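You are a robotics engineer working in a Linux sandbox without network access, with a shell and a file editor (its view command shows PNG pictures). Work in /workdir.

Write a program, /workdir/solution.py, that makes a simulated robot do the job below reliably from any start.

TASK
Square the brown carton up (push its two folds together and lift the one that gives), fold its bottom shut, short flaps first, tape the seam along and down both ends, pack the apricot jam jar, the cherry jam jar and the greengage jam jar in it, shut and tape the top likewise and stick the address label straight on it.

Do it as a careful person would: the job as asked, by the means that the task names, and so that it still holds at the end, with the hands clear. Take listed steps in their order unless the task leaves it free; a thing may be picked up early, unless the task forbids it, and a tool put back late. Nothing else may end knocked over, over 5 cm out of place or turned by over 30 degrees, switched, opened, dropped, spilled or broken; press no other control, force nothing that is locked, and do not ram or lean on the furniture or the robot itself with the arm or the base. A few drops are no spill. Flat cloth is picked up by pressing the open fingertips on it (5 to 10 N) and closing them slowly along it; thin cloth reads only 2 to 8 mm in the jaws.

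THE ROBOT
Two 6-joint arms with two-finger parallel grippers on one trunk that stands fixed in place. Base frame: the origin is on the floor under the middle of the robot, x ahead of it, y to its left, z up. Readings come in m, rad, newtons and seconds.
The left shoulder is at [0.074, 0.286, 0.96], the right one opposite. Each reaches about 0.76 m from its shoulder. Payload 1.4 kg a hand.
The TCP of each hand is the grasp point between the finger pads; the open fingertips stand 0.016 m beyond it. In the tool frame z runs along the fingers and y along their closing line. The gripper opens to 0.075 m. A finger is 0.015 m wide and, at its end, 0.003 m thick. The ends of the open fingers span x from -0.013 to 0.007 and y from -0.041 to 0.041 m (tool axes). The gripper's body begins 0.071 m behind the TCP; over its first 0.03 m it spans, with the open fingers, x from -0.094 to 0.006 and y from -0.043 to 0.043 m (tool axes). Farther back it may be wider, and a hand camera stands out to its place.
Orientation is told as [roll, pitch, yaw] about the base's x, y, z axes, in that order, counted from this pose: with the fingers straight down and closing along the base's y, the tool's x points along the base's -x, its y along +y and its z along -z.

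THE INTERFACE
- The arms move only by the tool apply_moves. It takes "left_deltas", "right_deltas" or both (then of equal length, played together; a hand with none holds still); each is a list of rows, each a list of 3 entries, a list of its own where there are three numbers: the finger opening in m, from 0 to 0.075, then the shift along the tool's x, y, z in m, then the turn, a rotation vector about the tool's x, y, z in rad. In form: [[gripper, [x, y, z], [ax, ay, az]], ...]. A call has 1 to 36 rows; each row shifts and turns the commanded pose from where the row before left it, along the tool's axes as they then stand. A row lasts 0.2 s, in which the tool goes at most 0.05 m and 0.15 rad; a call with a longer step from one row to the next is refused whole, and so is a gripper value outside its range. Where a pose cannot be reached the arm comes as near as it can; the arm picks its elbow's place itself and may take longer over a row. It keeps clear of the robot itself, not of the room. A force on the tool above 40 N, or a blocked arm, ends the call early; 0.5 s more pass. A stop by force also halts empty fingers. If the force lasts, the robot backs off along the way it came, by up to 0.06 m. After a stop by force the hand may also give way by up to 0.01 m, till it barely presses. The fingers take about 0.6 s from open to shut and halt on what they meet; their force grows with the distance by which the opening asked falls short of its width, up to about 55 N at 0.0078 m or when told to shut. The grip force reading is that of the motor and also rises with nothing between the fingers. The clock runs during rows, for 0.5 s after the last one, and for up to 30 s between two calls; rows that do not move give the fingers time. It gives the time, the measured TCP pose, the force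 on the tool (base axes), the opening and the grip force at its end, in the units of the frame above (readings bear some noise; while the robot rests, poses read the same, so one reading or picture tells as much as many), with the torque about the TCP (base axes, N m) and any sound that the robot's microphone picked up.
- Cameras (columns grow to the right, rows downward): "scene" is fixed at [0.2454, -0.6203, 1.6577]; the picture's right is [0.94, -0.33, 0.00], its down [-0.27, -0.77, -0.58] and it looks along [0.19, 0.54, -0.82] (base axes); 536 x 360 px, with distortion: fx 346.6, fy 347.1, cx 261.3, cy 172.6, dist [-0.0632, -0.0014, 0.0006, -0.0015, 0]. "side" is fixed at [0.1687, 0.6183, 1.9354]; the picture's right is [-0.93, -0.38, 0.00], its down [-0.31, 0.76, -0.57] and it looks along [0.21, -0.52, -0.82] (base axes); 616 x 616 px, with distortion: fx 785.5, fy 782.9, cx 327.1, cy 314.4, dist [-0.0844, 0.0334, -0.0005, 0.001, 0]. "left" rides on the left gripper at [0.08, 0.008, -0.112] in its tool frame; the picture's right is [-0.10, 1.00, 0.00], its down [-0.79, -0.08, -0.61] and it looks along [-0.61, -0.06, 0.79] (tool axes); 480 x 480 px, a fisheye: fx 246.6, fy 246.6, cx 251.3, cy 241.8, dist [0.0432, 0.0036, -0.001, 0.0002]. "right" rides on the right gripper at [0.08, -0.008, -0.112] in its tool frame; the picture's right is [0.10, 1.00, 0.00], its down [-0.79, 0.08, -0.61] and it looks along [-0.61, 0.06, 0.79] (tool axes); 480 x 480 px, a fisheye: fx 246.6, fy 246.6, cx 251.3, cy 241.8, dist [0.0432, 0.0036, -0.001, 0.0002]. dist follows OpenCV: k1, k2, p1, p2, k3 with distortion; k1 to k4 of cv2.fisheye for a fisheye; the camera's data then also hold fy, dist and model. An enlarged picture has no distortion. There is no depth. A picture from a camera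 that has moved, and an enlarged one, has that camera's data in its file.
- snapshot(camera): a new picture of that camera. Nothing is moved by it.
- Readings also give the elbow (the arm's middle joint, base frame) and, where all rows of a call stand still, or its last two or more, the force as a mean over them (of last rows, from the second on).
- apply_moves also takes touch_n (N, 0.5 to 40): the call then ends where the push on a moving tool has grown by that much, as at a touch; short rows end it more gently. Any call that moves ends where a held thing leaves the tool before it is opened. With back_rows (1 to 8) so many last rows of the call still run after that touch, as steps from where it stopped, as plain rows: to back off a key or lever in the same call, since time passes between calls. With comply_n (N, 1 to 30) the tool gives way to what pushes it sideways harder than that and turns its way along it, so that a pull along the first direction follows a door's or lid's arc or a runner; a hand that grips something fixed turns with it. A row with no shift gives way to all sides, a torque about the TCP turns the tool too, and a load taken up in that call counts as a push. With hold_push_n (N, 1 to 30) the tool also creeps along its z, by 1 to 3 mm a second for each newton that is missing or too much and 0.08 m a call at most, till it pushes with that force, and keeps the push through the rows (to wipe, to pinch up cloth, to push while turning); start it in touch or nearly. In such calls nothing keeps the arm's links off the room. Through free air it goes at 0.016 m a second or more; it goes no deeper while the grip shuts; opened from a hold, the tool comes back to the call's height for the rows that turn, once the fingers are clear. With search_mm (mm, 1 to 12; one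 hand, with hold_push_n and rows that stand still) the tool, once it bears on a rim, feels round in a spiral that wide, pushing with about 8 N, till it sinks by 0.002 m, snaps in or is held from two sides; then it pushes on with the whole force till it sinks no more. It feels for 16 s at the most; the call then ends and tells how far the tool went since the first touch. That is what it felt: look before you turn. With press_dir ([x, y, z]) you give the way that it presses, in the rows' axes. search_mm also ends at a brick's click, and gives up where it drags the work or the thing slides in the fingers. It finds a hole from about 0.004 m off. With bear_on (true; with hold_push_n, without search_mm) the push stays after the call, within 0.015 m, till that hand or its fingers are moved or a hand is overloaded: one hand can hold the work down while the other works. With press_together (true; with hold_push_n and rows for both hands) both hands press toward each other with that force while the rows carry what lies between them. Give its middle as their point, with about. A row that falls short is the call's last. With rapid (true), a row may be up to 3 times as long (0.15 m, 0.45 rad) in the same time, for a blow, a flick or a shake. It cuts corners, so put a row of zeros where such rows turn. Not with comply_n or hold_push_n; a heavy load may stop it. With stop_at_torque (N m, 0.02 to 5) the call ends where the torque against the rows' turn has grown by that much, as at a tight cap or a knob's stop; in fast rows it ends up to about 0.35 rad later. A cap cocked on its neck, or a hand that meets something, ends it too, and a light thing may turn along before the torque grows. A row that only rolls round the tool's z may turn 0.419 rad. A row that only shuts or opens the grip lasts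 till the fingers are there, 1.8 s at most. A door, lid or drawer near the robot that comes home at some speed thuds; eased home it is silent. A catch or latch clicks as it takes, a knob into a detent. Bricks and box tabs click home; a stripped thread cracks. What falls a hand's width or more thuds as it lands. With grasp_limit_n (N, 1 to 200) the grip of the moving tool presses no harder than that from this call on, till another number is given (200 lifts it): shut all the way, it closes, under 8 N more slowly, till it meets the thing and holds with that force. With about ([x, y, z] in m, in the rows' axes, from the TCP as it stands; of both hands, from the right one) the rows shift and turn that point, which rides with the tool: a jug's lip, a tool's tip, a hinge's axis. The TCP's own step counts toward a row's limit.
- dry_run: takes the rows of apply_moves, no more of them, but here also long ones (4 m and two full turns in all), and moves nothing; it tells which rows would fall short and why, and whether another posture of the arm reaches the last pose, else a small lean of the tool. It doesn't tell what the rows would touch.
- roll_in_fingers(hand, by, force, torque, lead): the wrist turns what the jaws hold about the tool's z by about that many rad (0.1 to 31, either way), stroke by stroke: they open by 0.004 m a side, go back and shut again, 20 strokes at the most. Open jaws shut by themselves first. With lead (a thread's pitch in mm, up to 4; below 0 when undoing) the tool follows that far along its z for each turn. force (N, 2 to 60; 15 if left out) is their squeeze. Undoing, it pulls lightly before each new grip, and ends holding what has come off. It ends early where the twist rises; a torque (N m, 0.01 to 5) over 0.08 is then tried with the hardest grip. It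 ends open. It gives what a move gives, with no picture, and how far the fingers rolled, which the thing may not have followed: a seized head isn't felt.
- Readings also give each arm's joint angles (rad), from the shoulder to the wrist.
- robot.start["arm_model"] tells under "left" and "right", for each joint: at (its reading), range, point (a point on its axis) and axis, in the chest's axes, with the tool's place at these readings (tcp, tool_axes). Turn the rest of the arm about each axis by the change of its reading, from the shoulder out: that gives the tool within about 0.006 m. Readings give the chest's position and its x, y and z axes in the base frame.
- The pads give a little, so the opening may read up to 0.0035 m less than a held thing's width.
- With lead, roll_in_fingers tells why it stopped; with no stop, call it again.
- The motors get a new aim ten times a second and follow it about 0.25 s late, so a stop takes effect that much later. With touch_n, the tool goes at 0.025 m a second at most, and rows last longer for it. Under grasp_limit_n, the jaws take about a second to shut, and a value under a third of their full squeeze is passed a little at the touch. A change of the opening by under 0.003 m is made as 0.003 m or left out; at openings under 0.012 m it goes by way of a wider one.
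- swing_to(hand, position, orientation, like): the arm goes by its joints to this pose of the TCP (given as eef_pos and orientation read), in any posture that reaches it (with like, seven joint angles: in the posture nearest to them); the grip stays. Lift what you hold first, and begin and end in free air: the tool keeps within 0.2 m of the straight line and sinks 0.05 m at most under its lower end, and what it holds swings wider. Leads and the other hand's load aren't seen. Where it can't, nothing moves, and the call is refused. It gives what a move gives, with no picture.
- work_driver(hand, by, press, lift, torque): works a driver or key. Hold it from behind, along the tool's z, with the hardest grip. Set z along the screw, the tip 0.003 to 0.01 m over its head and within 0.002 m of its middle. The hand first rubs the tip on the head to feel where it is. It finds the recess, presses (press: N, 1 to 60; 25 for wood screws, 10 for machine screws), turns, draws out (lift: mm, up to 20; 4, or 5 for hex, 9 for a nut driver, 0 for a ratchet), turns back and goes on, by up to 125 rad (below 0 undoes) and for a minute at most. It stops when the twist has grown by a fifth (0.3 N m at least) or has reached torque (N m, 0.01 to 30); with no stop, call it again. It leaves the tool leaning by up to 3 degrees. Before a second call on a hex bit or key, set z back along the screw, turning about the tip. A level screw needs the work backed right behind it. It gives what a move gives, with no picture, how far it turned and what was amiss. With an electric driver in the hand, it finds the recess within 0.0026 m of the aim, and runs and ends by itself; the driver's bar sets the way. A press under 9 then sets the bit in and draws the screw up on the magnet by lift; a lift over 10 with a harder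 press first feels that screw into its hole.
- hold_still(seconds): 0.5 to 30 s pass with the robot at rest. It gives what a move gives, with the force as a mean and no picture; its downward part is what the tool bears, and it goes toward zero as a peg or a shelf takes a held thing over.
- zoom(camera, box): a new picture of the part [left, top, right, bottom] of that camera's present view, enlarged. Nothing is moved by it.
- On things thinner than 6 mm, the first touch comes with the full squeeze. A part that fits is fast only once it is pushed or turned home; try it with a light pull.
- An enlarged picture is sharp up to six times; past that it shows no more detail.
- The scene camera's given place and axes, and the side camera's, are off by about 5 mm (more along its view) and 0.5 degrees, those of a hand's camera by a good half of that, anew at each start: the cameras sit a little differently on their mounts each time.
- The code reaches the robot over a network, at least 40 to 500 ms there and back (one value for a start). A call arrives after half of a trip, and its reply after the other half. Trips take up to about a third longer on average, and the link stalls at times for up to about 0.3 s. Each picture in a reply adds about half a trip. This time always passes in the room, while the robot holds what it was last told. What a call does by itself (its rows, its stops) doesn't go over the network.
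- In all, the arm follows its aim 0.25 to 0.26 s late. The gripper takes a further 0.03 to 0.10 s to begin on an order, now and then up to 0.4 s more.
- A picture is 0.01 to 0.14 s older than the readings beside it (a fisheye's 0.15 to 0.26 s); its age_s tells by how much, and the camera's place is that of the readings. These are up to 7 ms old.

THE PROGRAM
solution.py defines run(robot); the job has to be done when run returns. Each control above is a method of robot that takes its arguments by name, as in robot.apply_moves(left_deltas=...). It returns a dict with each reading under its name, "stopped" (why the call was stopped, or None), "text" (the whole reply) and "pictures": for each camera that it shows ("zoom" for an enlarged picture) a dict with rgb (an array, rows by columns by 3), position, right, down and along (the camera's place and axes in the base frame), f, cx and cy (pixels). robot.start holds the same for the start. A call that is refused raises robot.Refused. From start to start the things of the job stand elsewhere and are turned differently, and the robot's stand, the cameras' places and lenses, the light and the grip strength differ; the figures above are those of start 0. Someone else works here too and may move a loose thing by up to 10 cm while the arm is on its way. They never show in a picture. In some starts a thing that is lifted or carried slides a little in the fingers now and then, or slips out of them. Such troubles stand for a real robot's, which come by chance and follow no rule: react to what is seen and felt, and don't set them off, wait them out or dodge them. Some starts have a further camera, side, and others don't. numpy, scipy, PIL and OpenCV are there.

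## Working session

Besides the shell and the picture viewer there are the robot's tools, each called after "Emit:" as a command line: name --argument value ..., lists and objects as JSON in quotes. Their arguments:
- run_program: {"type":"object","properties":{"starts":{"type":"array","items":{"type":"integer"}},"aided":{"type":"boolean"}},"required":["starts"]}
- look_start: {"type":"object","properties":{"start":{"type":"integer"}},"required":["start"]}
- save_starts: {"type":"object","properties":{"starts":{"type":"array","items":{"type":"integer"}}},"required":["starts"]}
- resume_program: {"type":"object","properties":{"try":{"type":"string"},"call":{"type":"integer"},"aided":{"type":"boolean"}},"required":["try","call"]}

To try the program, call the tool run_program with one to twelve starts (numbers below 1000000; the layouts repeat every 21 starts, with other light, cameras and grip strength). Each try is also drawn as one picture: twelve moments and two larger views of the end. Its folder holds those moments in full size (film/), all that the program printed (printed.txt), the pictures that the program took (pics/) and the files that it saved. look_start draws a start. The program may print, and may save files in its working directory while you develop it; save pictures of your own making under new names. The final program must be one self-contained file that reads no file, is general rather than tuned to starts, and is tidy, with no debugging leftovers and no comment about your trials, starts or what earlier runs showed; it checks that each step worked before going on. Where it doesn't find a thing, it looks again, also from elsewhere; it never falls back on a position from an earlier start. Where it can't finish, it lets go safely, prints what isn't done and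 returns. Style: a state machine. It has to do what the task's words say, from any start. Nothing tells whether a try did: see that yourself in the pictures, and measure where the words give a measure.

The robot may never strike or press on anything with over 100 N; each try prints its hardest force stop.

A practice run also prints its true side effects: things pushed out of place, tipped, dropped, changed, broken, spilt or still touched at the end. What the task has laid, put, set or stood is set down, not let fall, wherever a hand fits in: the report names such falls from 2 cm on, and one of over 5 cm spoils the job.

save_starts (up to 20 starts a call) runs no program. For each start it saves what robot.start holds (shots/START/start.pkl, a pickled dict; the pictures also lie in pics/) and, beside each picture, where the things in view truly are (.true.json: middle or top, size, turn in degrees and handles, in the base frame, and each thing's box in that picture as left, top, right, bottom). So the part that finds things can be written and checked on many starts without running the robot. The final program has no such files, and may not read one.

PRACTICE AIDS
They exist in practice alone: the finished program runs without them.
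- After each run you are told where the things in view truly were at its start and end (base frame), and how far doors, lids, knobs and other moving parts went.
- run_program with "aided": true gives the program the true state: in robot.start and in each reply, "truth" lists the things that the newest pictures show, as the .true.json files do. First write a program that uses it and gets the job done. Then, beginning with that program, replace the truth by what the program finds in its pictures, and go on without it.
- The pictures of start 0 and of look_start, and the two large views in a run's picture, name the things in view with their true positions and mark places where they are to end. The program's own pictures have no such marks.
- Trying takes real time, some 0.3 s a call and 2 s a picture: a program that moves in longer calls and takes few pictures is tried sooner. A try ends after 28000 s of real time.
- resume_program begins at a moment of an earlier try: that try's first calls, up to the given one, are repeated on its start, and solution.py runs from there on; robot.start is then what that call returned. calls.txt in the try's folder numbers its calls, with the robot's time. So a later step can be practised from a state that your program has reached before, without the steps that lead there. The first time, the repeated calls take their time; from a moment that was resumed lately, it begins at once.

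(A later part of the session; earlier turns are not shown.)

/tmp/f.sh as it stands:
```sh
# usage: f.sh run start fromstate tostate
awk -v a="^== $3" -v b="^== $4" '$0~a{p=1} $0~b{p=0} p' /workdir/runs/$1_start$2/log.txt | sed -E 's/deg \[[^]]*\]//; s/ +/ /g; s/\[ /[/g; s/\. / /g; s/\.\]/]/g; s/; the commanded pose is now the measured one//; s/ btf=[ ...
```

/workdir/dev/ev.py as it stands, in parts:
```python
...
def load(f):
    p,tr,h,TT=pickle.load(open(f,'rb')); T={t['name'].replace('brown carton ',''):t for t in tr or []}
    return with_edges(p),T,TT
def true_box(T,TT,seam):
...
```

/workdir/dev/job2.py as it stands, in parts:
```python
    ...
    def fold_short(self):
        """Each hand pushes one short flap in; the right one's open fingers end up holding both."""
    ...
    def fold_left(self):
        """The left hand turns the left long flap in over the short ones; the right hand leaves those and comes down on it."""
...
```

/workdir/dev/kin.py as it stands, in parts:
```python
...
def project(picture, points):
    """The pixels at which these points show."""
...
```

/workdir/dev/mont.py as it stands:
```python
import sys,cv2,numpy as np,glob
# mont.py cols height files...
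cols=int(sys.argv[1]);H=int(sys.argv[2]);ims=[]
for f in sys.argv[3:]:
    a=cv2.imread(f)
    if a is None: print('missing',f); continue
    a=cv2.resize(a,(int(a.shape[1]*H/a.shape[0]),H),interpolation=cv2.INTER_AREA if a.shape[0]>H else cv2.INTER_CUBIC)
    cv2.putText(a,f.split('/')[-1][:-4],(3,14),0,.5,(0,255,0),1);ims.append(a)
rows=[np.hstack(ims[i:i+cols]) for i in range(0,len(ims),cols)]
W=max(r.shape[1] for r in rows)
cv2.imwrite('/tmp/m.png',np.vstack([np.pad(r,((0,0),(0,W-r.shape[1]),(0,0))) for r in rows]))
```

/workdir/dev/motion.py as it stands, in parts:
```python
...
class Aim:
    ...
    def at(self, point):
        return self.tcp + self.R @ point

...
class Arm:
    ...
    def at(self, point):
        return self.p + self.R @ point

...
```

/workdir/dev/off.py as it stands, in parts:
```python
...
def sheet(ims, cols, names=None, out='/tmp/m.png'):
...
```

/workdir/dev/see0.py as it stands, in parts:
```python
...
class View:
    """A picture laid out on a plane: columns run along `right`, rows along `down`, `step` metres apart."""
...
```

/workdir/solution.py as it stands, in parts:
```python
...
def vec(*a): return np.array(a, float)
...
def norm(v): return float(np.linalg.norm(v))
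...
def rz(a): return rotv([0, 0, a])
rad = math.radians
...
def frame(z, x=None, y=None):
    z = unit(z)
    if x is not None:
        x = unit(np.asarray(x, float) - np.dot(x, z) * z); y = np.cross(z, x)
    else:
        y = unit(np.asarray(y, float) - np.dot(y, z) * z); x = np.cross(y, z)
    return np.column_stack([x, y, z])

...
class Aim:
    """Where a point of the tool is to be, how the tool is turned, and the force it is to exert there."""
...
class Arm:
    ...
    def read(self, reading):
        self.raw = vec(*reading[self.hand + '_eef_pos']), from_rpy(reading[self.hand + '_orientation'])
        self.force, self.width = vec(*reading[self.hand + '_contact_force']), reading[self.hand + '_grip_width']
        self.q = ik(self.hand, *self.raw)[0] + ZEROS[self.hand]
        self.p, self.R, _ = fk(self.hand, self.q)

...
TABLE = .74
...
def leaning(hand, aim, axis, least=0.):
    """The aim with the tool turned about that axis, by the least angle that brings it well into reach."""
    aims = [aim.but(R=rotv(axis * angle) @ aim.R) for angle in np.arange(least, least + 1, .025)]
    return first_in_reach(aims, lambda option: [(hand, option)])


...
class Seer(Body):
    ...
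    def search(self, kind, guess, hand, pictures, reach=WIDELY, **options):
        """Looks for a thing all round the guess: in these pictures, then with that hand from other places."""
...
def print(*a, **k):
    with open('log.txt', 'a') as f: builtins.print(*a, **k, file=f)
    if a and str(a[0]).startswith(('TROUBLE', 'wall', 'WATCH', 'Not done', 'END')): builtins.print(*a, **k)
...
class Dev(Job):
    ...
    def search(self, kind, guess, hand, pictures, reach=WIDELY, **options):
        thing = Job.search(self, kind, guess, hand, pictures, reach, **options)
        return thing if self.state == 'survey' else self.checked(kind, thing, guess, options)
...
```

```bash
cd /workdir; ls runs/094_start10/ | grep fetch_gun | head -4; sed -n 55,84p dev/kin.py; grep -n "def locate_gun" -A28 dev/see*.py | cut -c1-200; python3 dev/mont.py 3 480 runs/094_start10/q175_fetch_gun_right.jpg runs/094_start10/film/09*.png runs/094_start8/film/09_832s.png
```

```text
q175_fetch_gun_right.jpg
q175_fetch_gun_right.pkl
q185_fetch_gun_right.jpg
q185_fetch_gun_right.pkl
    q = vec(sg * az, q2, q3, pitch - q2 - q3, math.pi / 2 - sg * side, sg * roll)
    return q - ZEROS[hand], UP + FORE - d
HAND_BALLS = np.array([[-.08, -.029, -.086, .022], [-.08, .029, -.086, .022], [-.008, -.029, -.086, .022], [-.008, .029, -.086, .022],
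                       [-.07, -.05, -.06, .026], [-.07, .05, -.06, .026], [.08, 0, -.112, .025], [-.044, 0, -.115, .034],
                       [-.044, 0, -.167, .036]])
def trunk_gap(p, R):
    balls = p + HAND_BALLS[:, :3] @ R.T
    chest = np.hypot(np.maximum(balls[:, 0] - .162, 0), np.maximum(balls[:, 2] - .852, 0))
    post = np.hypot(np.maximum(np.hypot(balls[:, 0] - .06, np.abs(balls[:, 1]) - .3) - .057, 0), np.maximum(balls[:, 2] - .99, 0))
    return np.min(np.minimum(chest, post) - HAND_BALLS[:, 3])
def margin(hand, p, R):
    q, slack = ik(hand, p, R)
    return min(np.min(q - LO), np.min(HI - q), slack * 8, trunk_gap(p, R) * 8)
ARM_BALLS = np.array([
    [0, -7, 0, 5, 9], [0, -4, 34, -16, 21], [0, -4, -34, -16, 21], [0, -78, 45, -65, 19], [0, -78, -45, -65, 19], [0, -10, 36, -60, 27],
    [0, -10, -36, -60, 27], [0, -60, 0, -92, 37], [0, 86, 0, -122, 14], [0, 25, 0, -124, 12], [0, -44, 0, -161, 34],
    [1, 0, 0, -67, 48], [1, 16, 0, -36, 30], [1, -51, 0, -33, 33], [1, 20, 0, 5, 22], [1, -71, 0, -1, 33],
    [2, 0, 0, 0, 46], [2, -7, 0, -66, 43], [2, -4, 0, -121, 34], [2, -5, 0, -189, 48], [2, 10, 0, -254, 57]])
def arm_gap(left, right):
    """The room between the two arms at these poses, the hands' room from each other left out."""
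    link, centres = ARM_BALLS[:, 0], []
    for hand, (p, R) in ('left', left), ('right', right):
        _, elbow, knuckle, wrist = fk(hand, ik(hand, p, R)[0])[2]
        side = np.cross(Z, wrist - BASE[hand])
        origins = np.array([p, wrist, knuckle])
        axes = np.array([R, frame(wrist - knuckle, y=side), frame(knuckle - elbow, y=side)])
        centres.append(origins[link] + np.einsum('nij,nj->ni', axes[link], ARM_BALLS[:, 1:4] / 1000))
    gaps = np.linalg.norm(centres[0][:, None] - centres[1], axis=2) - (ARM_BALLS[:, 4:] + ARM_BALLS[:, 4]) / 1000
    in_hand = np.arange(len(link)) < 10
    return gaps[~(in_hand[:, None] & in_hand)].min()
dev/see0.py:75:def locate_gun(pictures, guess, reach):
dev/see0.py-76-    """The tape gun on its side, by its red hub and handle: the place to grip it, and the way toward its head."""
dev/see0.py-77-    layers, size, step = [], .3 + 1.7 * reach, .001 + reach / 60
dev/see0.py-78-    for picture in pictures:
dev/see0.py-79-        hub, handle = (View(picture, vec(*guess.centre[:2], TABLE + z), (size, size), step) for z in (.054, .029))
dev/see0.py-80-        layers += [(hub, redness(hub.rgb), lambda x, y: contrast(np.hypot(x - .0905, y - .0257) - .037, .012) / 2 / len(pictures)),
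dev/see0.py-81-                   (handle, redness(handle.rgb), lambda x, y: contrast(rectangle(x + .038, y, .062, .016), .016) / 2 / len(pictures))]
dev/see0.py-82-    return best_fit(layers, guess.yaw + np.radians(np.arange(-36, 37, step * 1500)), .145)
```

View /tmp/m.png

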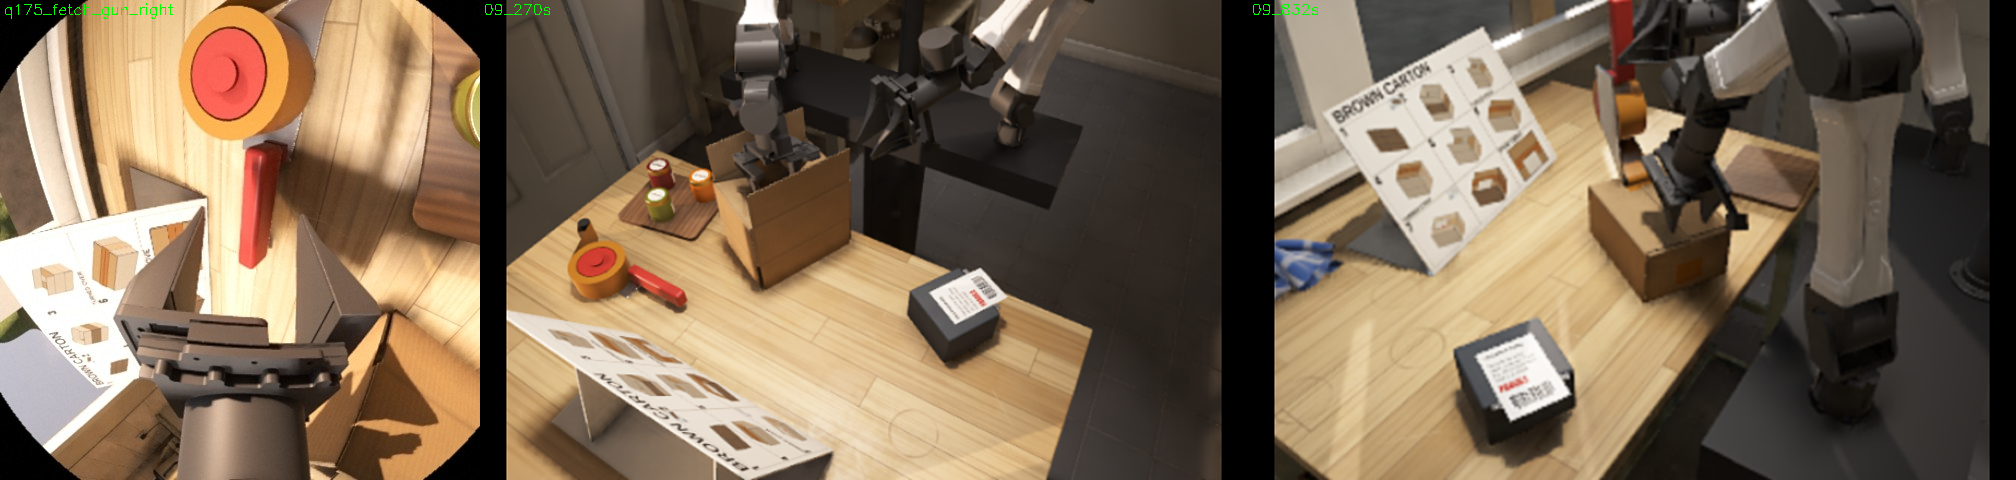

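```bash
cd /workdir; cat dev/off.py; cat > /tmp/a.py <<'E'
import glob,re,pickle,io,sys
exec(open('/workdir/dev/off.py').read())
E
cat > /tmp/lib.py <<'E'
import sys, types, pickle, io, glob, re, numpy as np
m = types.ModuleType('solution'); sys.modules['solution'] = m
exec(compile(open('/workdir/solution.py').read(), 'solution.py', 'exec'), m.__dict__)
exec(open('/workdir/dev/col.py').read(), m.__dict__)
globals().update({k: v for k, v in m.__dict__.items() if k not in ('print', '__name__')})
class U(pickle.Unpickler):
    def find_class(s, mod, n): return m.__dict__[n] if n in m.__dict__ and not mod.startswith('numpy') else super().find_class(mod, n)
def state(p): return U(open(p, 'rb')).load()
np.set_printoptions(precision=3, suppress=True, linewidth=170)
E
cat > /tmp/a.py <<'E'
exec(open('/tmp/lib.py').read())
for s in (16, 4, 7, 0):
    fs = sorted(glob.glob(f'/workdir/runs/094_start{s}/state_*.pkl'), key=lambda f: int(re.search(r'_(\d+).pkl', f)[1]))
    for f in fs:
        d = state(f)
        if 100 < d['n'] < 165:
            print(s, d['n'], d['state'], *[(h[0], a.trim, round(norm(a.sent[0] - a.raw[0]), 3), a.astray) for h, a in d['arms'].items()])
print('gun')
for f in sorted(glob.glob('/workdir/runs/09[34]_start*/log.txt')):
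    t = open(f).read()
    for x, y, yaw, w in re.findall(r'tape gun r 0.025 score [\d.]+ \(([-\d.]+) ([-\d.]+)\) yaw ([-\d.]+).*\nshut r .* w ([\d.]+)', t):
        aim = Aim(vec(float(x), float(y), TABLE + .025), frame(-Z, x=rz(rad(float(yaw))) @ X), .06)
        a = leaning('right', aim, aim.R[:, 0], .2)
        if math.acos(-a.R[2, 2]) > .5: print(f[14:25], x, y, yaw, 'lean %.2f' % math.acos(-a.R[2, 2]), w)
E
OMP_NUM_THREADS=1 timeout 100 python3 /tmp/a.py; sed -n 139,143p runs/094_start16/calls.txt | cut -c1-250
```

```text
import time,pickle,json,glob,sys
for _f in ['kin.py','motion.py','shapes.py','main.py']+sorted(glob.glob('/workdir/dev/see*.py')): exec(open(_f if _f[0]=='/' else '/workdir/dev/'+_f).read())
np.set_printoptions(precision=3, suppress=True, linewidth=170)
def truth(start):
    T={}
    for f in glob.glob(f'/workdir/shots/{start}/pics/*.true.json'):
        for t in json.load(open(f))['things']: T[t['name'].replace('brown carton ','')]=t
    return T
def shot(i): return pickle.load(open(f'/workdir/shots/{i}/start.pkl','rb'))
def sheet(ims, cols, names=None, out='/tmp/m.png'):
    ims=[np.clip(np.dstack([i]*3) if i.ndim==2 else i,0,255).astype(np.uint8) for i in ims]
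    H=max(i.shape[0] for i in ims); W=max(i.shape[1] for i in ims); rows=-(-len(ims)//cols)
    M=np.zeros((rows*(H+2),cols*(W+2),3),np.uint8)
    for k,i in enumerate(ims):
        y,x=k//cols*(H+2),k%cols*(W+2); M[y:y+i.shape[0],x:x+i.shape[1]]=i
        cv2.putText(M,str(names[k] if names else k),(x+2,y+12),0,.4,(0,255,0),1)
    cv2.imwrite(out,M[...,::-1])
16 115 fold_right ('l', array([-0.003,  0.006, -0.003,  0.001, -0.007,  0.001]), 0.007, False) ('r', array([-0.001,  0.017, -0.018,  0.007,  0.003, -0.002]), 0.053, False)
16 130 fetch_gun ('l', array([-0.003, -0.003, -0.004,  0.006,  0.002, -0.004]), 0.018, False) ('r', array([-0.001,  0.017, -0.018,  0.007,  0.003, -0.002]), 0.007, False)
16 139 aim_gun ('l', array([-0.003, -0.003, -0.004,  0.006,  0.002, -0.004]), 0.019, False) ('r', array([-0.002,  0.02 , -0.032,  0.02 ,  0.007, -0.002]), 0.051, False)
16 144 shut_flaps ('l', array([-0.017,  0.05 , -0.046, -0.011,  0.002, -0.017]), 0.0, False) ('r', array([-0.002, -0.008, -0.016,  0.004, -0.005, -0.007]), 0.038, False)
16 149 tape_far_end ('l', array([-0.008, -0.005, -0.003, -0.001,  0.001, -0.001]), 0.072, False) ('r', array([-0.002, -0.018,  0.009,  0.011, -0.002,  0.001]), 0.003, False)
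16 160 tape_seam ('l', array([-0.008, -0.005, -0.003, -0.001,  0.001, -0.001]), 0.072, False) ('r', array([-0.002, -0.018,  0.009,  0.011, -0.002,  0.001]), 0.021, False)
4 114 fold_right ('l', array([ 0.006,  0.011,  0.003, -0.013,  0.005,  0.002]), 0.006, False) ('r', array([ 0.004, -0.021,  0.019, -0.011, -0.   ,  0.002]), 0.053, False)
4 129 fetch_gun ('l', array([ 0.004, -0.009, -0.   , -0.008, -0.   , -0.001]), 0.023, False) ('r', array([ 0.004, -0.021,  0.019, -0.011, -0.   ,  0.002]), 0.011, False)
4 138 aim_gun ('l', array([ 0.004, -0.009, -0.   , -0.008, -0.   , -0.001]), 0.024, False) ('r', array([-0.001,  0.013, -0.004,  0.009,  0.   , -0.001]), 0.051, False)
4 144 shut_flaps ('l', array([-0.025,  0.073, -0.105, -0.   , -0.017, -0.033]), 0.03, False) ('r', array([-0.004, -0.02 ,  0.038, -0.029, -0.001,  0.002]), 0.013, False)
4 149 tape_far_end ('l', array([-0.025,  0.073, -0.105, -0.   , -0.017, -0.033]), 0.067, False) ('r', array([ 0.001, -0.022,  0.05 , -0.014,  0.006,  0.   ]), 0.013, False)
4 153 back_off ('l', array([-0.025,  0.073, -0.105, -0.   , -0.017, -0.033]), 0.0, False) ('r', array([ 0.001, -0.022,  0.05 , -0.014,  0.006,  0.   ]), 0.0, False)
4 156 aim_gun ('l', array([-0.025,  0.073, -0.105, -0.   , -0.017, -0.033]), 0.0, False) ('r', array([ 0.001, -0.022,  0.05 , -0.014,  0.006,  0.   ]), 0.0, False)
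7 101 fold_left ('l', array([ 0.   ,  0.003,  0.006, -0.015,  0.   ,  0.007]), 0.014, False) ('r', array([ 0.001, -0.003,  0.016,  0.015, -0.   , -0.002]), 0.022, False)
7 117 fold_right ('l', array([ 0.   ,  0.012,  0.005, -0.015, -0.006,  0.001]), 0.007, False) ('r', array([ 0.001, -0.003,  0.016,  0.015, -0.   , -0.002]), 0.058, False)
7 131 fetch_gun ('l', array([ 0.003,  0.002, -0.004,  0.013,  0.008,  0.013]), 0.013, False) ('r', array([ 0.001, -0.003,  0.016,  0.015, -0.   , -0.002]), 0.008, False)
7 139 aim_gun ('l', array([ 0.003,  0.002, -0.004,  0.013,  0.008,  0.013]), 0.014, False) ('r', array([ 0.001,  0.013, -0.016,  0.011,  0.005, -0.004]), 0.045, False)
7 145 shut_flaps ('l', array([-0.016,  0.044, -0.043, -0.011,  0.008, -0.016]), 0.024, False) ('r', array([ 0.003, -0.018,  0.03 , -0.014, -0.002, -0.001]), 0.06, False)
7 150 tape_far_end ('l', array([-0.016,  0.044, -0.043, -0.011,  0.008, -0.016]), 0.066, False) ('r', array([-0.001,  0.005, -0.003, -0.013, -0.004, -0.001]), 0.026, False)
7 162 tape_seam ('l', array([-0.016,  0.044, -0.043, -0.011,  0.008, -0.016]), 0.067, False) ('r', array([-0.001,  0.005, -0.003, -0.013, -0.004, -0.001]), 0.027, False)
0 104 fold_left ('l', array([ 0.007, -0.006,  0.005, -0.007,  0.005,  0.012]), 0.013, False) ('r', array([ 0.003, -0.006,  0.006, -0.   , -0.001, -0.001]), 0.015, False)
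0 120 fold_right ('l', array([ 0.008, -0.009,  0.002, -0.015,  0.005,  0.002]), 0.009, False) ('r', array([ 0.003, -0.006,  0.006, -0.   , -0.001, -0.001]), 0.038, False)
0 134 fetch_gun ('l', array([ 0.002, -0.003, -0.006,  0.011,  0.005,  0.002]), 0.009, False) ('r', array([ 0.003, -0.006,  0.006, -0.   , -0.001, -0.001]), 0.005, False)
0 142 aim_gun ('l', array([ 0.002, -0.003, -0.006,  0.011,  0.005,  0.002]), 0.007, False) ('r', array([ 0.   ,  0.002,  0.002, -0.009, -0.001, -0.001]), 0.054, False)
0 148 shut_flaps ('l', array([ 0.002, -0.003, -0.006,  0.011,  0.005,  0.002]), 0.006, False) ('r', array([ 0.002,  0.002,  0.002,  0.004,  0.003, -0.006]), 0.043, False)
0 153 tape_far_end ('l', array([ 0.002,  0.009, -0.012,  0.008,  0.002,  0.002]), 0.073, False) ('r', array([ 0.001,  0.013, -0.021,  0.006, -0.   , -0.002]), 0.03, False)
gun
093_start5/ 0.662 -0.136 -89.9 lean 0.53 0.0218
094_start10 0.697 -0.196 -91.9 lean 0.60 0.0367
094_start10 0.697 -0.193 -91.7 lean 0.60 0.0364
094_start10 0.701 -0.199 -91.6 lean 0.63 0.0367
094_start10 0.702 -0.195 -91.5 lean 0.63 0.0367
094_start2/ 0.714 -0.189 -89.7 lean 0.68 0.0378
094_start5/ 0.663 -0.140 -89.9 lean 0.53 0.0349
094_start5/ 0.665 -0.139 -89.7 lean 0.53 0.0218
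139 271.8 s apply_moves
140 277.3 s apply_moves
141 279.2 s apply_moves
142 279.4 s snapshot
143 280.9 s apply_moves
```

```bash
cd /workdir; cat > /tmp/b.py <<'E'
import glob,re,numpy as np, math
for f in sorted(glob.glob('/workdir/runs/09[234]_start*/log.txt')):
    t = open(f).read()
    for blk in re.findall(r'== fold_short.*?== fold_left.*?\n.*?\n', t, re.S):
        out = []
        yaw = math.radians(-30); e = np.array([math.cos(yaw), math.sin(yaw), 0]); Z = np.array([0, 0, 1.])
        top = 'fbf=90' in blk
        for tag, a in ('touch', 32), ('55', 50), ('96', 80), ('held', 96):
            mm = re.search(rf'\n{tag} r p \[[^]]*\] err \[([^]]*)\].*\n(.*)', blk)
            if not mm: continue
            err = np.array(mm[1].split(), float); a = math.radians(a)
            up, o = Z*math.cos(a) - e*math.sin(a), e*math.cos(a) + Z*math.sin(a)
            ang = [re.search(k + r'=(-?\d+)', mm[2]) for k in (('rtf', 'ltf') if top else ('lbf', 'rbf'))]
            out.append(f"{tag} up{err@up:+3.0f} out{err@o:+3.0f} " + '/'.join(x[1] if x else '?' for x in ang).ljust(7))
        yw = re.findall(r'\] (-?\d+)\.0 tilt', blk)
        print(f[14:25].ljust(11), 'T' if top else 'B', *out, yw[:1], yw[-1:])
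E
python3 /tmp/b.py
```

```text
093_start1/ B touch up +5 out +1 30/31   55 up +3 out +2 53/48   96 up +3 out+10 98/72   held up +5 out -1 96/95   ['-29'] ['-28']
093_start13 B touch up +3 out +0 32/33   55 up +1 out +1 56/50   96 up -1 out -3 98/84   held up -2 out -4 102/100 ['-25'] ['-25']
093_start14 B touch up -7 out -2 33/32   55 up -7 out +3 59/45   96 up -8 out +3 98/77   held up-11 out -0 83/98   ['-25'] ['-26']
093_start14 T touch up -9 out -3 31/35   55 up -9 out +1 54/49   96 up -9 out +2 96/79   held up-14 out -1 96/97   ['144'] ['144']
093_start17 B touch up +2 out +0 30/34   55 up -1 out -2 61/54   96 up -4 out -4 102/86  held up -5 out -5 102/101 ['-24'] ['-24']
093_start19 B touch up +2 out -3 30/33   55 up -3 out -3 54/52   96 up -4 out -5 96/87   held up -6 out -4 99/102  ['-28'] ['-28']
093_start19 T touch up -8 out -2 31/32   55 up -7 out +1 54/47   96 up -8 out +1 96/80   held up-12 out -2 85/99   [] []
093_start3/ B touch up -7 out -4 31/32   55 up -4 out -1 58/42   96 up -1 out -2 99/80   held up -0 out -4 80/101  [] []
093_start3/ B touch up +4 out +7 66/89   55 up -3 out +6 70/93   96 up -6 out +3 102/94  held up -7 out -4 99/99   [] []
093_start3/ T touch up -8 out -3 25/36   55 up -7 out -1 51/50   96 up -8 out +0 99/79   held up-12 out -3 99/97   [] []
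093_start5/ B touch up -1 out -1 41/36   55 up -5 out -1 73/55   96 up -7 out -2 101/85  held up -6 out -7 104/103 ['-27'] ['-28']
093_start8/ B touch up +6 out -0 28/33   55 up +2 out +3 51/49   96 up +0 out +4 96/77   held up +1 out -1 98/96   [] []
094_start0/ B touch up +2 out -4 32/32   55 up +2 out +2 57/46   96 up +0 out -6 94/85   held up +3 out -4 100/100 ['-27'] ['-27']
094_start0/ T touch up -8 out -3 32/33   55 up -8 out -1 56/49   96 up -7 out -1 98/80   held up-10 out -3 98/98   ['146'] ['146']
094_start10 B touch up +2 out -5 28/30   55 up -5 out -3 50/47   96 up -6 out -5 96/86   held up -7 out -8 97/105  [] []
094_start12 B touch up +7 out +1 27/30   55 up +6 out +5 53/46   96 up +4 out +0 97/82   held up +5 out -2 99/99   ['-25'] ['-25']
094_start12 T touch up -6 out -1 29/34   55 up -6 out +1 50/50   96 up -7 out +0 94/81   held up-12 out -0 94/97   [] []
094_start15 B touch up +2 out +1 32/33   55 up -0 out +2 57/50   96 up -2 out +4 98/77   held up -3 out -2 100/98  ['-30'] ['-30']
094_start15 T touch up +5 out -1 32/33   55 up -0 out -2 55/52   96 up -1 out -5 98/86   held up -1 out -3 99/99   [] []
094_start16 B touch up -8 out -4 31/33   55 up -3 out +3 56/44   96 up -3 out -7 96/87   held up -3 out -6 96/104  [] []
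094_start16 T touch up +1 out -1 29/32   55 up +1 out +3 53/46   96 up +0 out +5 99/75   held up -0 out +1 96/94   [] []
094_start18 B touch up +8 out -5 27/24   55 up +6 out-13 25/24   96 up-31 out+29 44/24   held up -1 out +3 34/22   ['-22'] ['-18']
094_start18 B touch up +1 out -6 46/21   55 up +2 out -9 49/21   96 up-18 out -9 80/21   held up -4 out-10 90/20   [] []
094_start18 B touch up -9 out-14 58/18   55 up -5 out-14 60/18   96 up +4 out-18 97/18   held up+12 out-15 109/18  [] []
094_start18 B touch up -2 out -8 73/18   55 up +1 out-14 77/18   96 up +3 out-21 102/18  held up+15 out-15 111/18  ['1'] ['1']
094_start18 B touch up +3 out -3 75/19   55 up +4 out-10 77/19   96 up +5 out -6 108/19  held up +5 out-15 109/19  ['10'] ['7']
094_start2/ B touch up +1 out -4 32/36   55 up +1 out +2 59/48   96 up -0 out +0 102/80  held up -1 out -7 101/101 ['-26'] ['-26']
094_start2/ T touch up -3 out -3 32/35   55 up -3 out +1 54/49   96 up -2 out -6 98/84   held up -3 out -4 98/98   [] []
094_start4/ B touch up +6 out +3 36/32   55 up -1 out +2 61/52   96 up +3 out -3 101/87  held up +3 out -3 101/101 ['-24'] ['-24']
094_start4/ T touch up -1 out -1 39/32   55 up -6 out -1 63/52   96 up -7 out -7 100/90  held up -9 out -7 100/106 [] []
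094_start5/ B touch up +0 out +1 38/35   55 up +0 out +4 65/51   96 up -2 out -3 101/84  held up -4 out -2 101/99  ['-29'] ['-29']
094_start5/ T touch up +3 out +1 40/32   55 up +0 out -0 64/51   96 up -0 out +1 101/80  held up -1 out -2 99/99   [] []
094_start7/ B touch up -3 out-11 32/41   55 up -2 out +2 59/48   96 up -4 out -5 100/89  held up -5 out -9 99/109  ['-23'] ['-23']
094_start7/ T touch up -8 out -2 31/36   55 up -8 out +2 56/50   96 up-10 out +3 102/82  held up-11 out +1 100/98  [] []
094_start8/ B touch up +4 out -1 30/32   55 up +3 out +0 55/49   96 up +2 out +3 100/78  held up +2 out -3 99/99   [] []
094_start8/ T touch up -2 out -0 31/30   55 up -1 out -2 56/50   96 up -2 out-10 100/90  held up -1 out -8 103/105 [] []
094_start9/ B touch up +0 out +0 33/32   55 up -0 out +2 58/48   96 up -1 out -1 100/80  held up -2 out -6 102/102 [] []
```

```bash
cd /workdir; for s in 0 12 15 2 9; do echo "## $s"; grep -E "^(== tape|roll)" runs/094_start$s/log.txt | awk '/^== tape_far/{n++} n<=2' | grep -E "snap|== tape_far" | cut -c1-130; done; /tmp/f.sh 094 0 stick zzz; grep -h -A1 "carton on its end lrss 0.07" runs/09[234]*/log.txt | grep "on its end" | cut -c1-95 | awk '$10>0.25' | head -30; cat runs/094_start0/printed.txt | tail -5
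```

```text
## 0
== tape_far_end call 153 t=289.9
roll -0.117 -0.056 32 -2 0 at [-123.   26.  -49.] true [-133.   -3.  -52.] F [-4. -0. -5.] snap
== tape_far_end call 399 t=716.6
roll 0.117 -0.040 -10 7 0 at [111.   4. -48.] true [112.  -4. -49.] F [ 6. -1. -6.] rip, snap, rip
roll 0.095 0.012 0 0 9 at [75.  6.  8.] true [67. -3. 12.] F [ 0. -1.  7.] snap, rip
roll -0.117 -0.055 54 -6 1.2 at [-121.    6.  -53.] true [-127.   -0.  -57.] F [-7. -1. -3.] snap, rip
roll -0.117 -0.055 32 -2 0 at [-126.   10.  -47.] true [-133.    2.  -51.] F [-4.  1. -5.] snap
## 12
== tape_far_end call 153 t=274.4
roll -0.117 -0.023 54 -5 1.2 at [-121.   18.  -27.] true [-130.    1.  -32.] F [-7. -0. -6.] snap, rip
roll -0.117 -0.055 42 -2 0 at [-121.   24.  -46.] true [-132.    6.  -53.] F [-4. -1. -6.] snap
== tape_far_end call 407 t=683.8
roll 0.117 -0.016 -10 6 0 at [109.   6. -27.] true [111.  -6. -30.] F [ 6.  0. -5.] snap, rip
roll 0.095 0.012 0 0 9 at [77.  9. 11.] true [71. -0. 12.] F [-0.  0.  8.] snap, rip
roll -0.117 -0.023 54 -5 1.2 at [-124.   16.  -26.] true [-131.    7.  -32.] F [-5. -0. -5.] snap, rip
roll -0.117 -0.055 54 -6 1.2 at [-124.   17.  -53.] true [-130.   10.  -56.] F [-7.  0. -3.] snap, rip
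roll -0.117 -0.055 32 -2 0 at [-128.   22.  -45.] true [-134.   11.  -49.] F [-5.  1. -5.] snap
## 15
== tape_far_end call 153 t=315.5
roll -0.117 -0.058 32 -2 0 at [-123.   23.  -50.] true [-122.   13.  -52.] F [-3. -0. -5.] snap
== tape_far_end call 399 t=789.8
roll 0.117 -0.016 -10 6 0 at [111.  17. -30.] true [124.  -7. -33.] F [ 6. -0. -7.] snap, rip
roll 0.095 0.012 0 0 9 at [84. 20. 10.] true [90. -2. 12.] F [-1. -1.  6.] snap, rip
roll -0.117 -0.056 54 -6 1.2 at [-120.   16.  -54.] true [-117.    3.  -56.] F [-7. -1. -3.] snap, rip
roll -0.117 -0.056 42 -2 0 at [-122.   17.  -55.] true [-117.    0.  -58.] F [-4.  2. -6.] rip, snap
## 2
== tape_far_end call 165 t=303.9
roll 0.095 0.012 0 0 9 at [77. 17.  7.] true [67. -7. 12.] F [-0.  0.  7.] snap, rip
roll -0.117 -0.058 32 -2 0 at [-119.   24.  -51.] true [-133.    2.  -51.] F [-3. -0. -6.] snap
== tape_far_end call 426 t=738.1
## 9
== tape_far_end call 158 t=277.3
roll 0.095 0.012 0 0 9 at [74. 17.  6.] true [67. -1. 12.] F [1. 0. 7.] snap, rip
roll -0.117 -0.058 32 -2 0 at [-120.   25.  -49.] true [-133.    6.  -50.] F [-3. -1. -5.] snap
== stick call 452 t=804.5
 see [458] carton rss 0.025 score 0.38 (0.444 -0.002) yaw -31.9 skew -0.02 [90, 90, 90, 90] | err 7 5 yaw 0.1 skew -0.04 true 90 90 90 90
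 label [37 23 87] yaw 0.9 tilt 25
laid l p [0.428 0.047 0.854] err [2 -1 4] F [3.3 -3 -0.5] w 0.0003 m 0.61
 label [4 23 10] yaw 0.9 tilt 1
pinned l p [0.427 0.048 0.854] err [1 -0 4] F [5.4 -3.6 -2.7] w 0.0003 m 0.61
pinned r p [0.484 -0.001 0.842] err [-5 -5 2] F [-1.8 -2.8 15.4] w 0.0 m 0.68
!! [473] stopped in row 7 (right hand): the force on the tool passed its limit at 40 N  []
 see [485] carton rss 0.025 score 0.36 (0.437 0.002) yaw -31.1 skew -0.03 [90, 90, 90, 90] | err 7 2 yaw -0.1 skew -0.05 true 90 90 90 90
 see [486] label r 0.025 score 0.88 (0.463 0.020) yaw -32.1 | err 6 2 yaw -1.1
 label [9 24 0] yaw 0.1 tilt 0
== None call 487 t=859.7
END stick t=859.7 retries {} undone 0 []
wall 2073 s
  see [290] carton on its end lrss 0.07 score 0.34 (0.467 -0.008) yaw -32.9 skew 0.00 [0, 0, 0,
  see [226] carton on its end lrss 0.07 score 0.35 (0.474 -0.015) yaw -33.0 skew 0.00 [0, 0, 0,
  see [229] carton on its end lrss 0.07 score 0.41 (0.466 -0.012) yaw -31.6 skew 0.00 [0, 0, 0,
  see [220] carton on its end lrss 0.07 score 0.33 (0.468 -0.011) yaw -31.3 skew 0.00 [0, 0, 0,
  see [218] carton on its end lrss 0.07 score 0.39 (0.470 0.029) yaw -30.2 skew 0.00 [0, 0, 0, 
  see [216] carton on its end lrss 0.07 score 0.32 (0.461 -0.007) yaw -29.6 skew 0.00 [0, 0, 0,
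  see [230] carton on its end lrss 0.07 score 0.28 (0.474 0.001) yaw -28.9 skew 0.00 [0, 0, 0, 
  see [244] carton on its end lrss 0.07 score 0.33 (0.457 0.016) yaw -35.3 skew 0.00 [0, 0, 0, 
  see [227] carton on its end lrss 0.07 score 0.33 (0.464 0.044) yaw -30.3 skew 0.00 [0, 0, 0, 
  see [221] carton on its end lrss 0.07 score 0.32 (0.467 -0.013) yaw -29.4 skew 0.00 [0, 0, 0,
  see [256] carton on its end lrss 0.07 score 0.33 (0.473 0.053) yaw -29.6 skew 0.00 [0, 0, 0, 
  see [220] carton on its end lrss 0.07 score 0.38 (0.416 0.025) yaw -27.1 skew 0.00 [0, 0, 0, 
  see [233] carton on its end lrss 0.07 score 0.42 (0.415 0.023) yaw -27.1 skew 0.00 [0, 0, 0, 
  see [246] carton on its end lrss 0.07 score 0.42 (0.415 0.023) yaw -27.0 skew 0.00 [0, 0, 0, 
  see [259] carton on its end lrss 0.07 score 0.42 (0.415 0.023) yaw -27.2 skew 0.00 [0, 0, 0, 
  see [272] carton on its end lrss 0.07 score 0.38 (0.416 0.024) yaw -26.7 skew 0.00 [0, 0, 0, 
END stick t=859.7 retries {} undone 0 []
wall 2073 s
```

View /workdir/runs/094_start0/film.png

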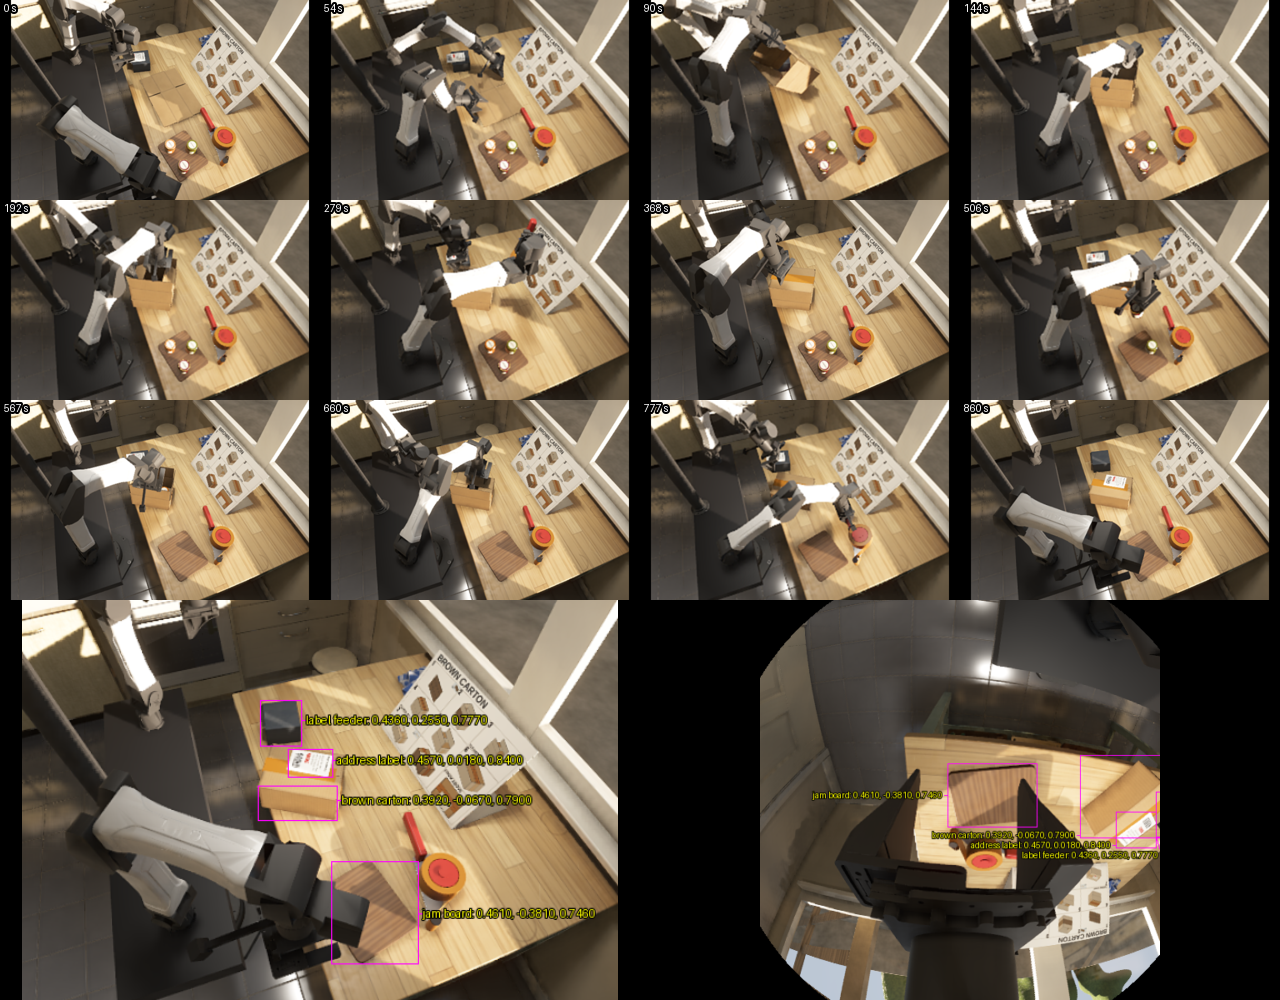

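```bash
cd /workdir; ls runs/094_start0 runs/094_start9 | grep -E "jpg" | grep -E "stick|check_tape|tip_over" | tr '\n' ' '; cat > /tmp/c.py <<'E'
exec(open('/workdir/dev/off.py').read()); exec(open('/workdir/dev/ev.py').read())
E
cat dev/ev.py; grep -n "class View" -A22 dev/see0.py; grep -n "def locate_tape" -A16 dev/see*.py | cut -c1-220
```

```text
q187_check_tape_left.jpg q188_check_tape_left.jpg q196_tip_over_left.jpg q197_tip_over_right.jpg q198_tip_over_scene.jpg q199_tip_over_side.jpg q201_tip_over_right.jpg q202_tip_over_scene.jpg q203_tip_over_side.jpg q217_tip_over_left.jpg q218_tip_over_right.jpg q219_tip_over_scene.jpg q220_tip_over_side.jpg q433_check_tape_left.jpg q434_check_tape_left.jpg q456_stick_right.jpg q457_stick_scene.jpg q458_stick_side.jpg q483_stick_right.jpg q484_stick_scene.jpg q485_stick_side.jpg q486_stick_right.jpg q192_check_tape_left.jpg q193_check_tape_left.jpg q201_tip_over_left.jpg q202_tip_over_right.jpg q203_tip_over_scene.jpg q204_tip_over_side.jpg q217_tip_over_left.jpg q218_tip_over_right.jpg q219_tip_over_scene.jpg q220_tip_over_side.jpg exec(open('/workdir/dev/off.py').read())
def load(f):
    p,tr,h,TT=pickle.load(open(f,'rb')); T={t['name'].replace('brown carton ',''):t for t in tr or []}
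    return with_edges(p),T,TT
def true_box(T,TT,seam):
    A={**TT,**T}; f=T.get('brown carton'); th=rad(A.get('left wall',A.get('right wall',{})).get('now',90)); top=seam<.15
    y0=rad((f or T.get('back wall') or T['inside'])['yaw']); yaw=(y0-WORK_YAW+math.pi/2)%math.pi+WORK_YAW-math.pi/2
    if 'left wall' in T and 'right wall' in T: c=(vec(*T['left wall']['centre'])+T['right wall']['centre'])/2
    elif 'back wall' in T and f: c=(vec(*f['centre'])+T['back wall']['centre'])/2
    elif 'inside' in T: c=vec(*T['inside']['top'])+rz(y0)@X*.077*math.cos(th)
    else:
        c=vec(*(f or T['back wall'])['centre']); w=rz(yaw)@Y; c=c+w*.077*np.sign((vec(.45,.01,0)-c)@w)
    names=['right top flap','left top flap','back top flap','front top flap'] if top else ['left bottom flap','right bottom flap','back bottom flap','front bottom flap']
    return Box(c,yaw,seam,math.cos(th),[A[n]['now'] for n in names])
def draw(p,shape,pose,col=(0,255,0),im=None):
    im=p['rgb'].copy() if im is None else im; pieces=sampled(shape[0]); s=visible([p],pieces,shape[1],pose)[0]
    for a,b in project(p,placed(pieces[s],pose[None])[0]): cv2.line(im,tuple(np.int32(a*8)),tuple(np.int32(b*8)),col,1,cv2.LINE_AA,3)
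    return im
28:class View:
29-    """A picture laid out on a plane: columns run along `right`, rows along `down`, `step` metres apart."""
30-    def __init__(self, picture, centre, size, step, right=-Y, down=-X):
31-        self.centre, self.step, self.right, self.down = centre, step, right, down
32-        self.shape = round(size[1] / step), round(size[0] / step)
33-        rows, columns = np.indices(self.shape)
34-        pixels = project(picture, self.place(columns, rows)).astype(np.float32)
35-        self.rgb = cv2.remap(picture['rgb'], pixels, None, cv2.INTER_LINEAR, borderMode=cv2.BORDER_REPLICATE).astype(np.float32)
36-        self.seen = cv2.remap(picture['clear'], pixels, None, cv2.INTER_NEAREST) > 0
37-
38-    def place(self, column, row):
39-        across, along = np.asarray(column) - (self.shape[1] - 1) / 2, np.asarray(row) - (self.shape[0] - 1) / 2
40-        return self.centre + self.step * (across[..., None] * self.right + along[..., None] * self.down)
41-
42-
43-def best_fit(layers, yaws, reach):
44-    """Slides and turns a pattern over level views of one size. A layer is a view, its evidence and the weights
45-    as a function of the thing's own x and y. Gives the best score and its pose."""
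46-    view = layers[0][0]
47-    offsets = np.arange(-round(reach / view.step), round(reach / view.step) + 1) * view.step
48-    grid = offsets[None, :, None] * view.right + offsets[:, None, None] * view.down
49-    best = None
50-    for yaw in yaws:
dev/see3.py:65:def locate_tape(picture, centre, across, along, length):
dev/see3.py-66-    """A strip of the orange tape that runs along through about that centre: how clearly it shows, and how far across it lies."""
dev/see3.py-67-    view = View(picture, centre, (.13, length), .001, across, along)
dev/see3.py-68-    r, g, b = np.moveaxis(view.rgb + 8, -1, 0)
dev/see3.py-69-    profile = (np.log(np.sqrt(r * g) / b) * view.seen).sum(0) / (view.seen.sum(0) + 1e-6)
dev/see3.py-70-    rise = np.convolve(profile, np.repeat([1., -1.], 8) / 8, 'valid')
dev/see3.py-71-    clear = np.convolve(view.seen.mean(0) > .25, np.ones(16), 'valid') > 15
dev/see3.py-72-    edges = np.array([rise[:-48], -rise[48:]]) * [clear[:-48], clear[48:]]
dev/see3.py-73-    score = edges.min(0) + edges.mean(0)
dev/see3.py-74-    return float(score.max() / 2), (score.argmax() - (len(score) - 1) / 2) * .001
```

```bash
cd /workdir; cat > /tmp/c.py <<'E'
exec(open('/workdir/dev/ev.py').read())
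ims=[];names=[]
for s,pat,seam in [(0,'stick',.1),(12,'stick',.1),(15,'stick',.1),(9,'tip_over',.174),(2,'tip_over',.174),(0,'tip_over',.174)]:
    for cam in ('right','side','scene'):
        fs=sorted(glob.glob(f'/workdir/runs/094_start{s}/q*_{pat}_{cam}.pkl'))
        if not fs: ims.append(np.zeros((10,10,3))); names.append(''); continue
        p,T,TT=load(fs[0]); b=true_box(T,TT,seam)
        if cam=='right':
            ims.append(View(p,b.at(0,0),(.3,.2),.0008,b.e,-b.w).rgb)
        else:
            c=project(p,b.at(0,0,-.03)[None])[0]; r=110 if cam=='side' else 65
            ims.append(cv2.resize(cv2.getRectSubPix(p['rgb'],(2*r,int(r*4/3)),tuple(map(float,c))),(375,250),interpolation=cv2.INTER_CUBIC))
        names.append(f'{s} {pat} {cam}')
order=[0,1,2,9,10,11,3,4,5,12,13,14,6,7,8,15,16,17]
sheet([ims[i] for i in order],6,[names[i] for i in order])
E
OMP_NUM_THREADS=1 timeout 100 python3 /tmp/c.py
```

```text
(no output)
```

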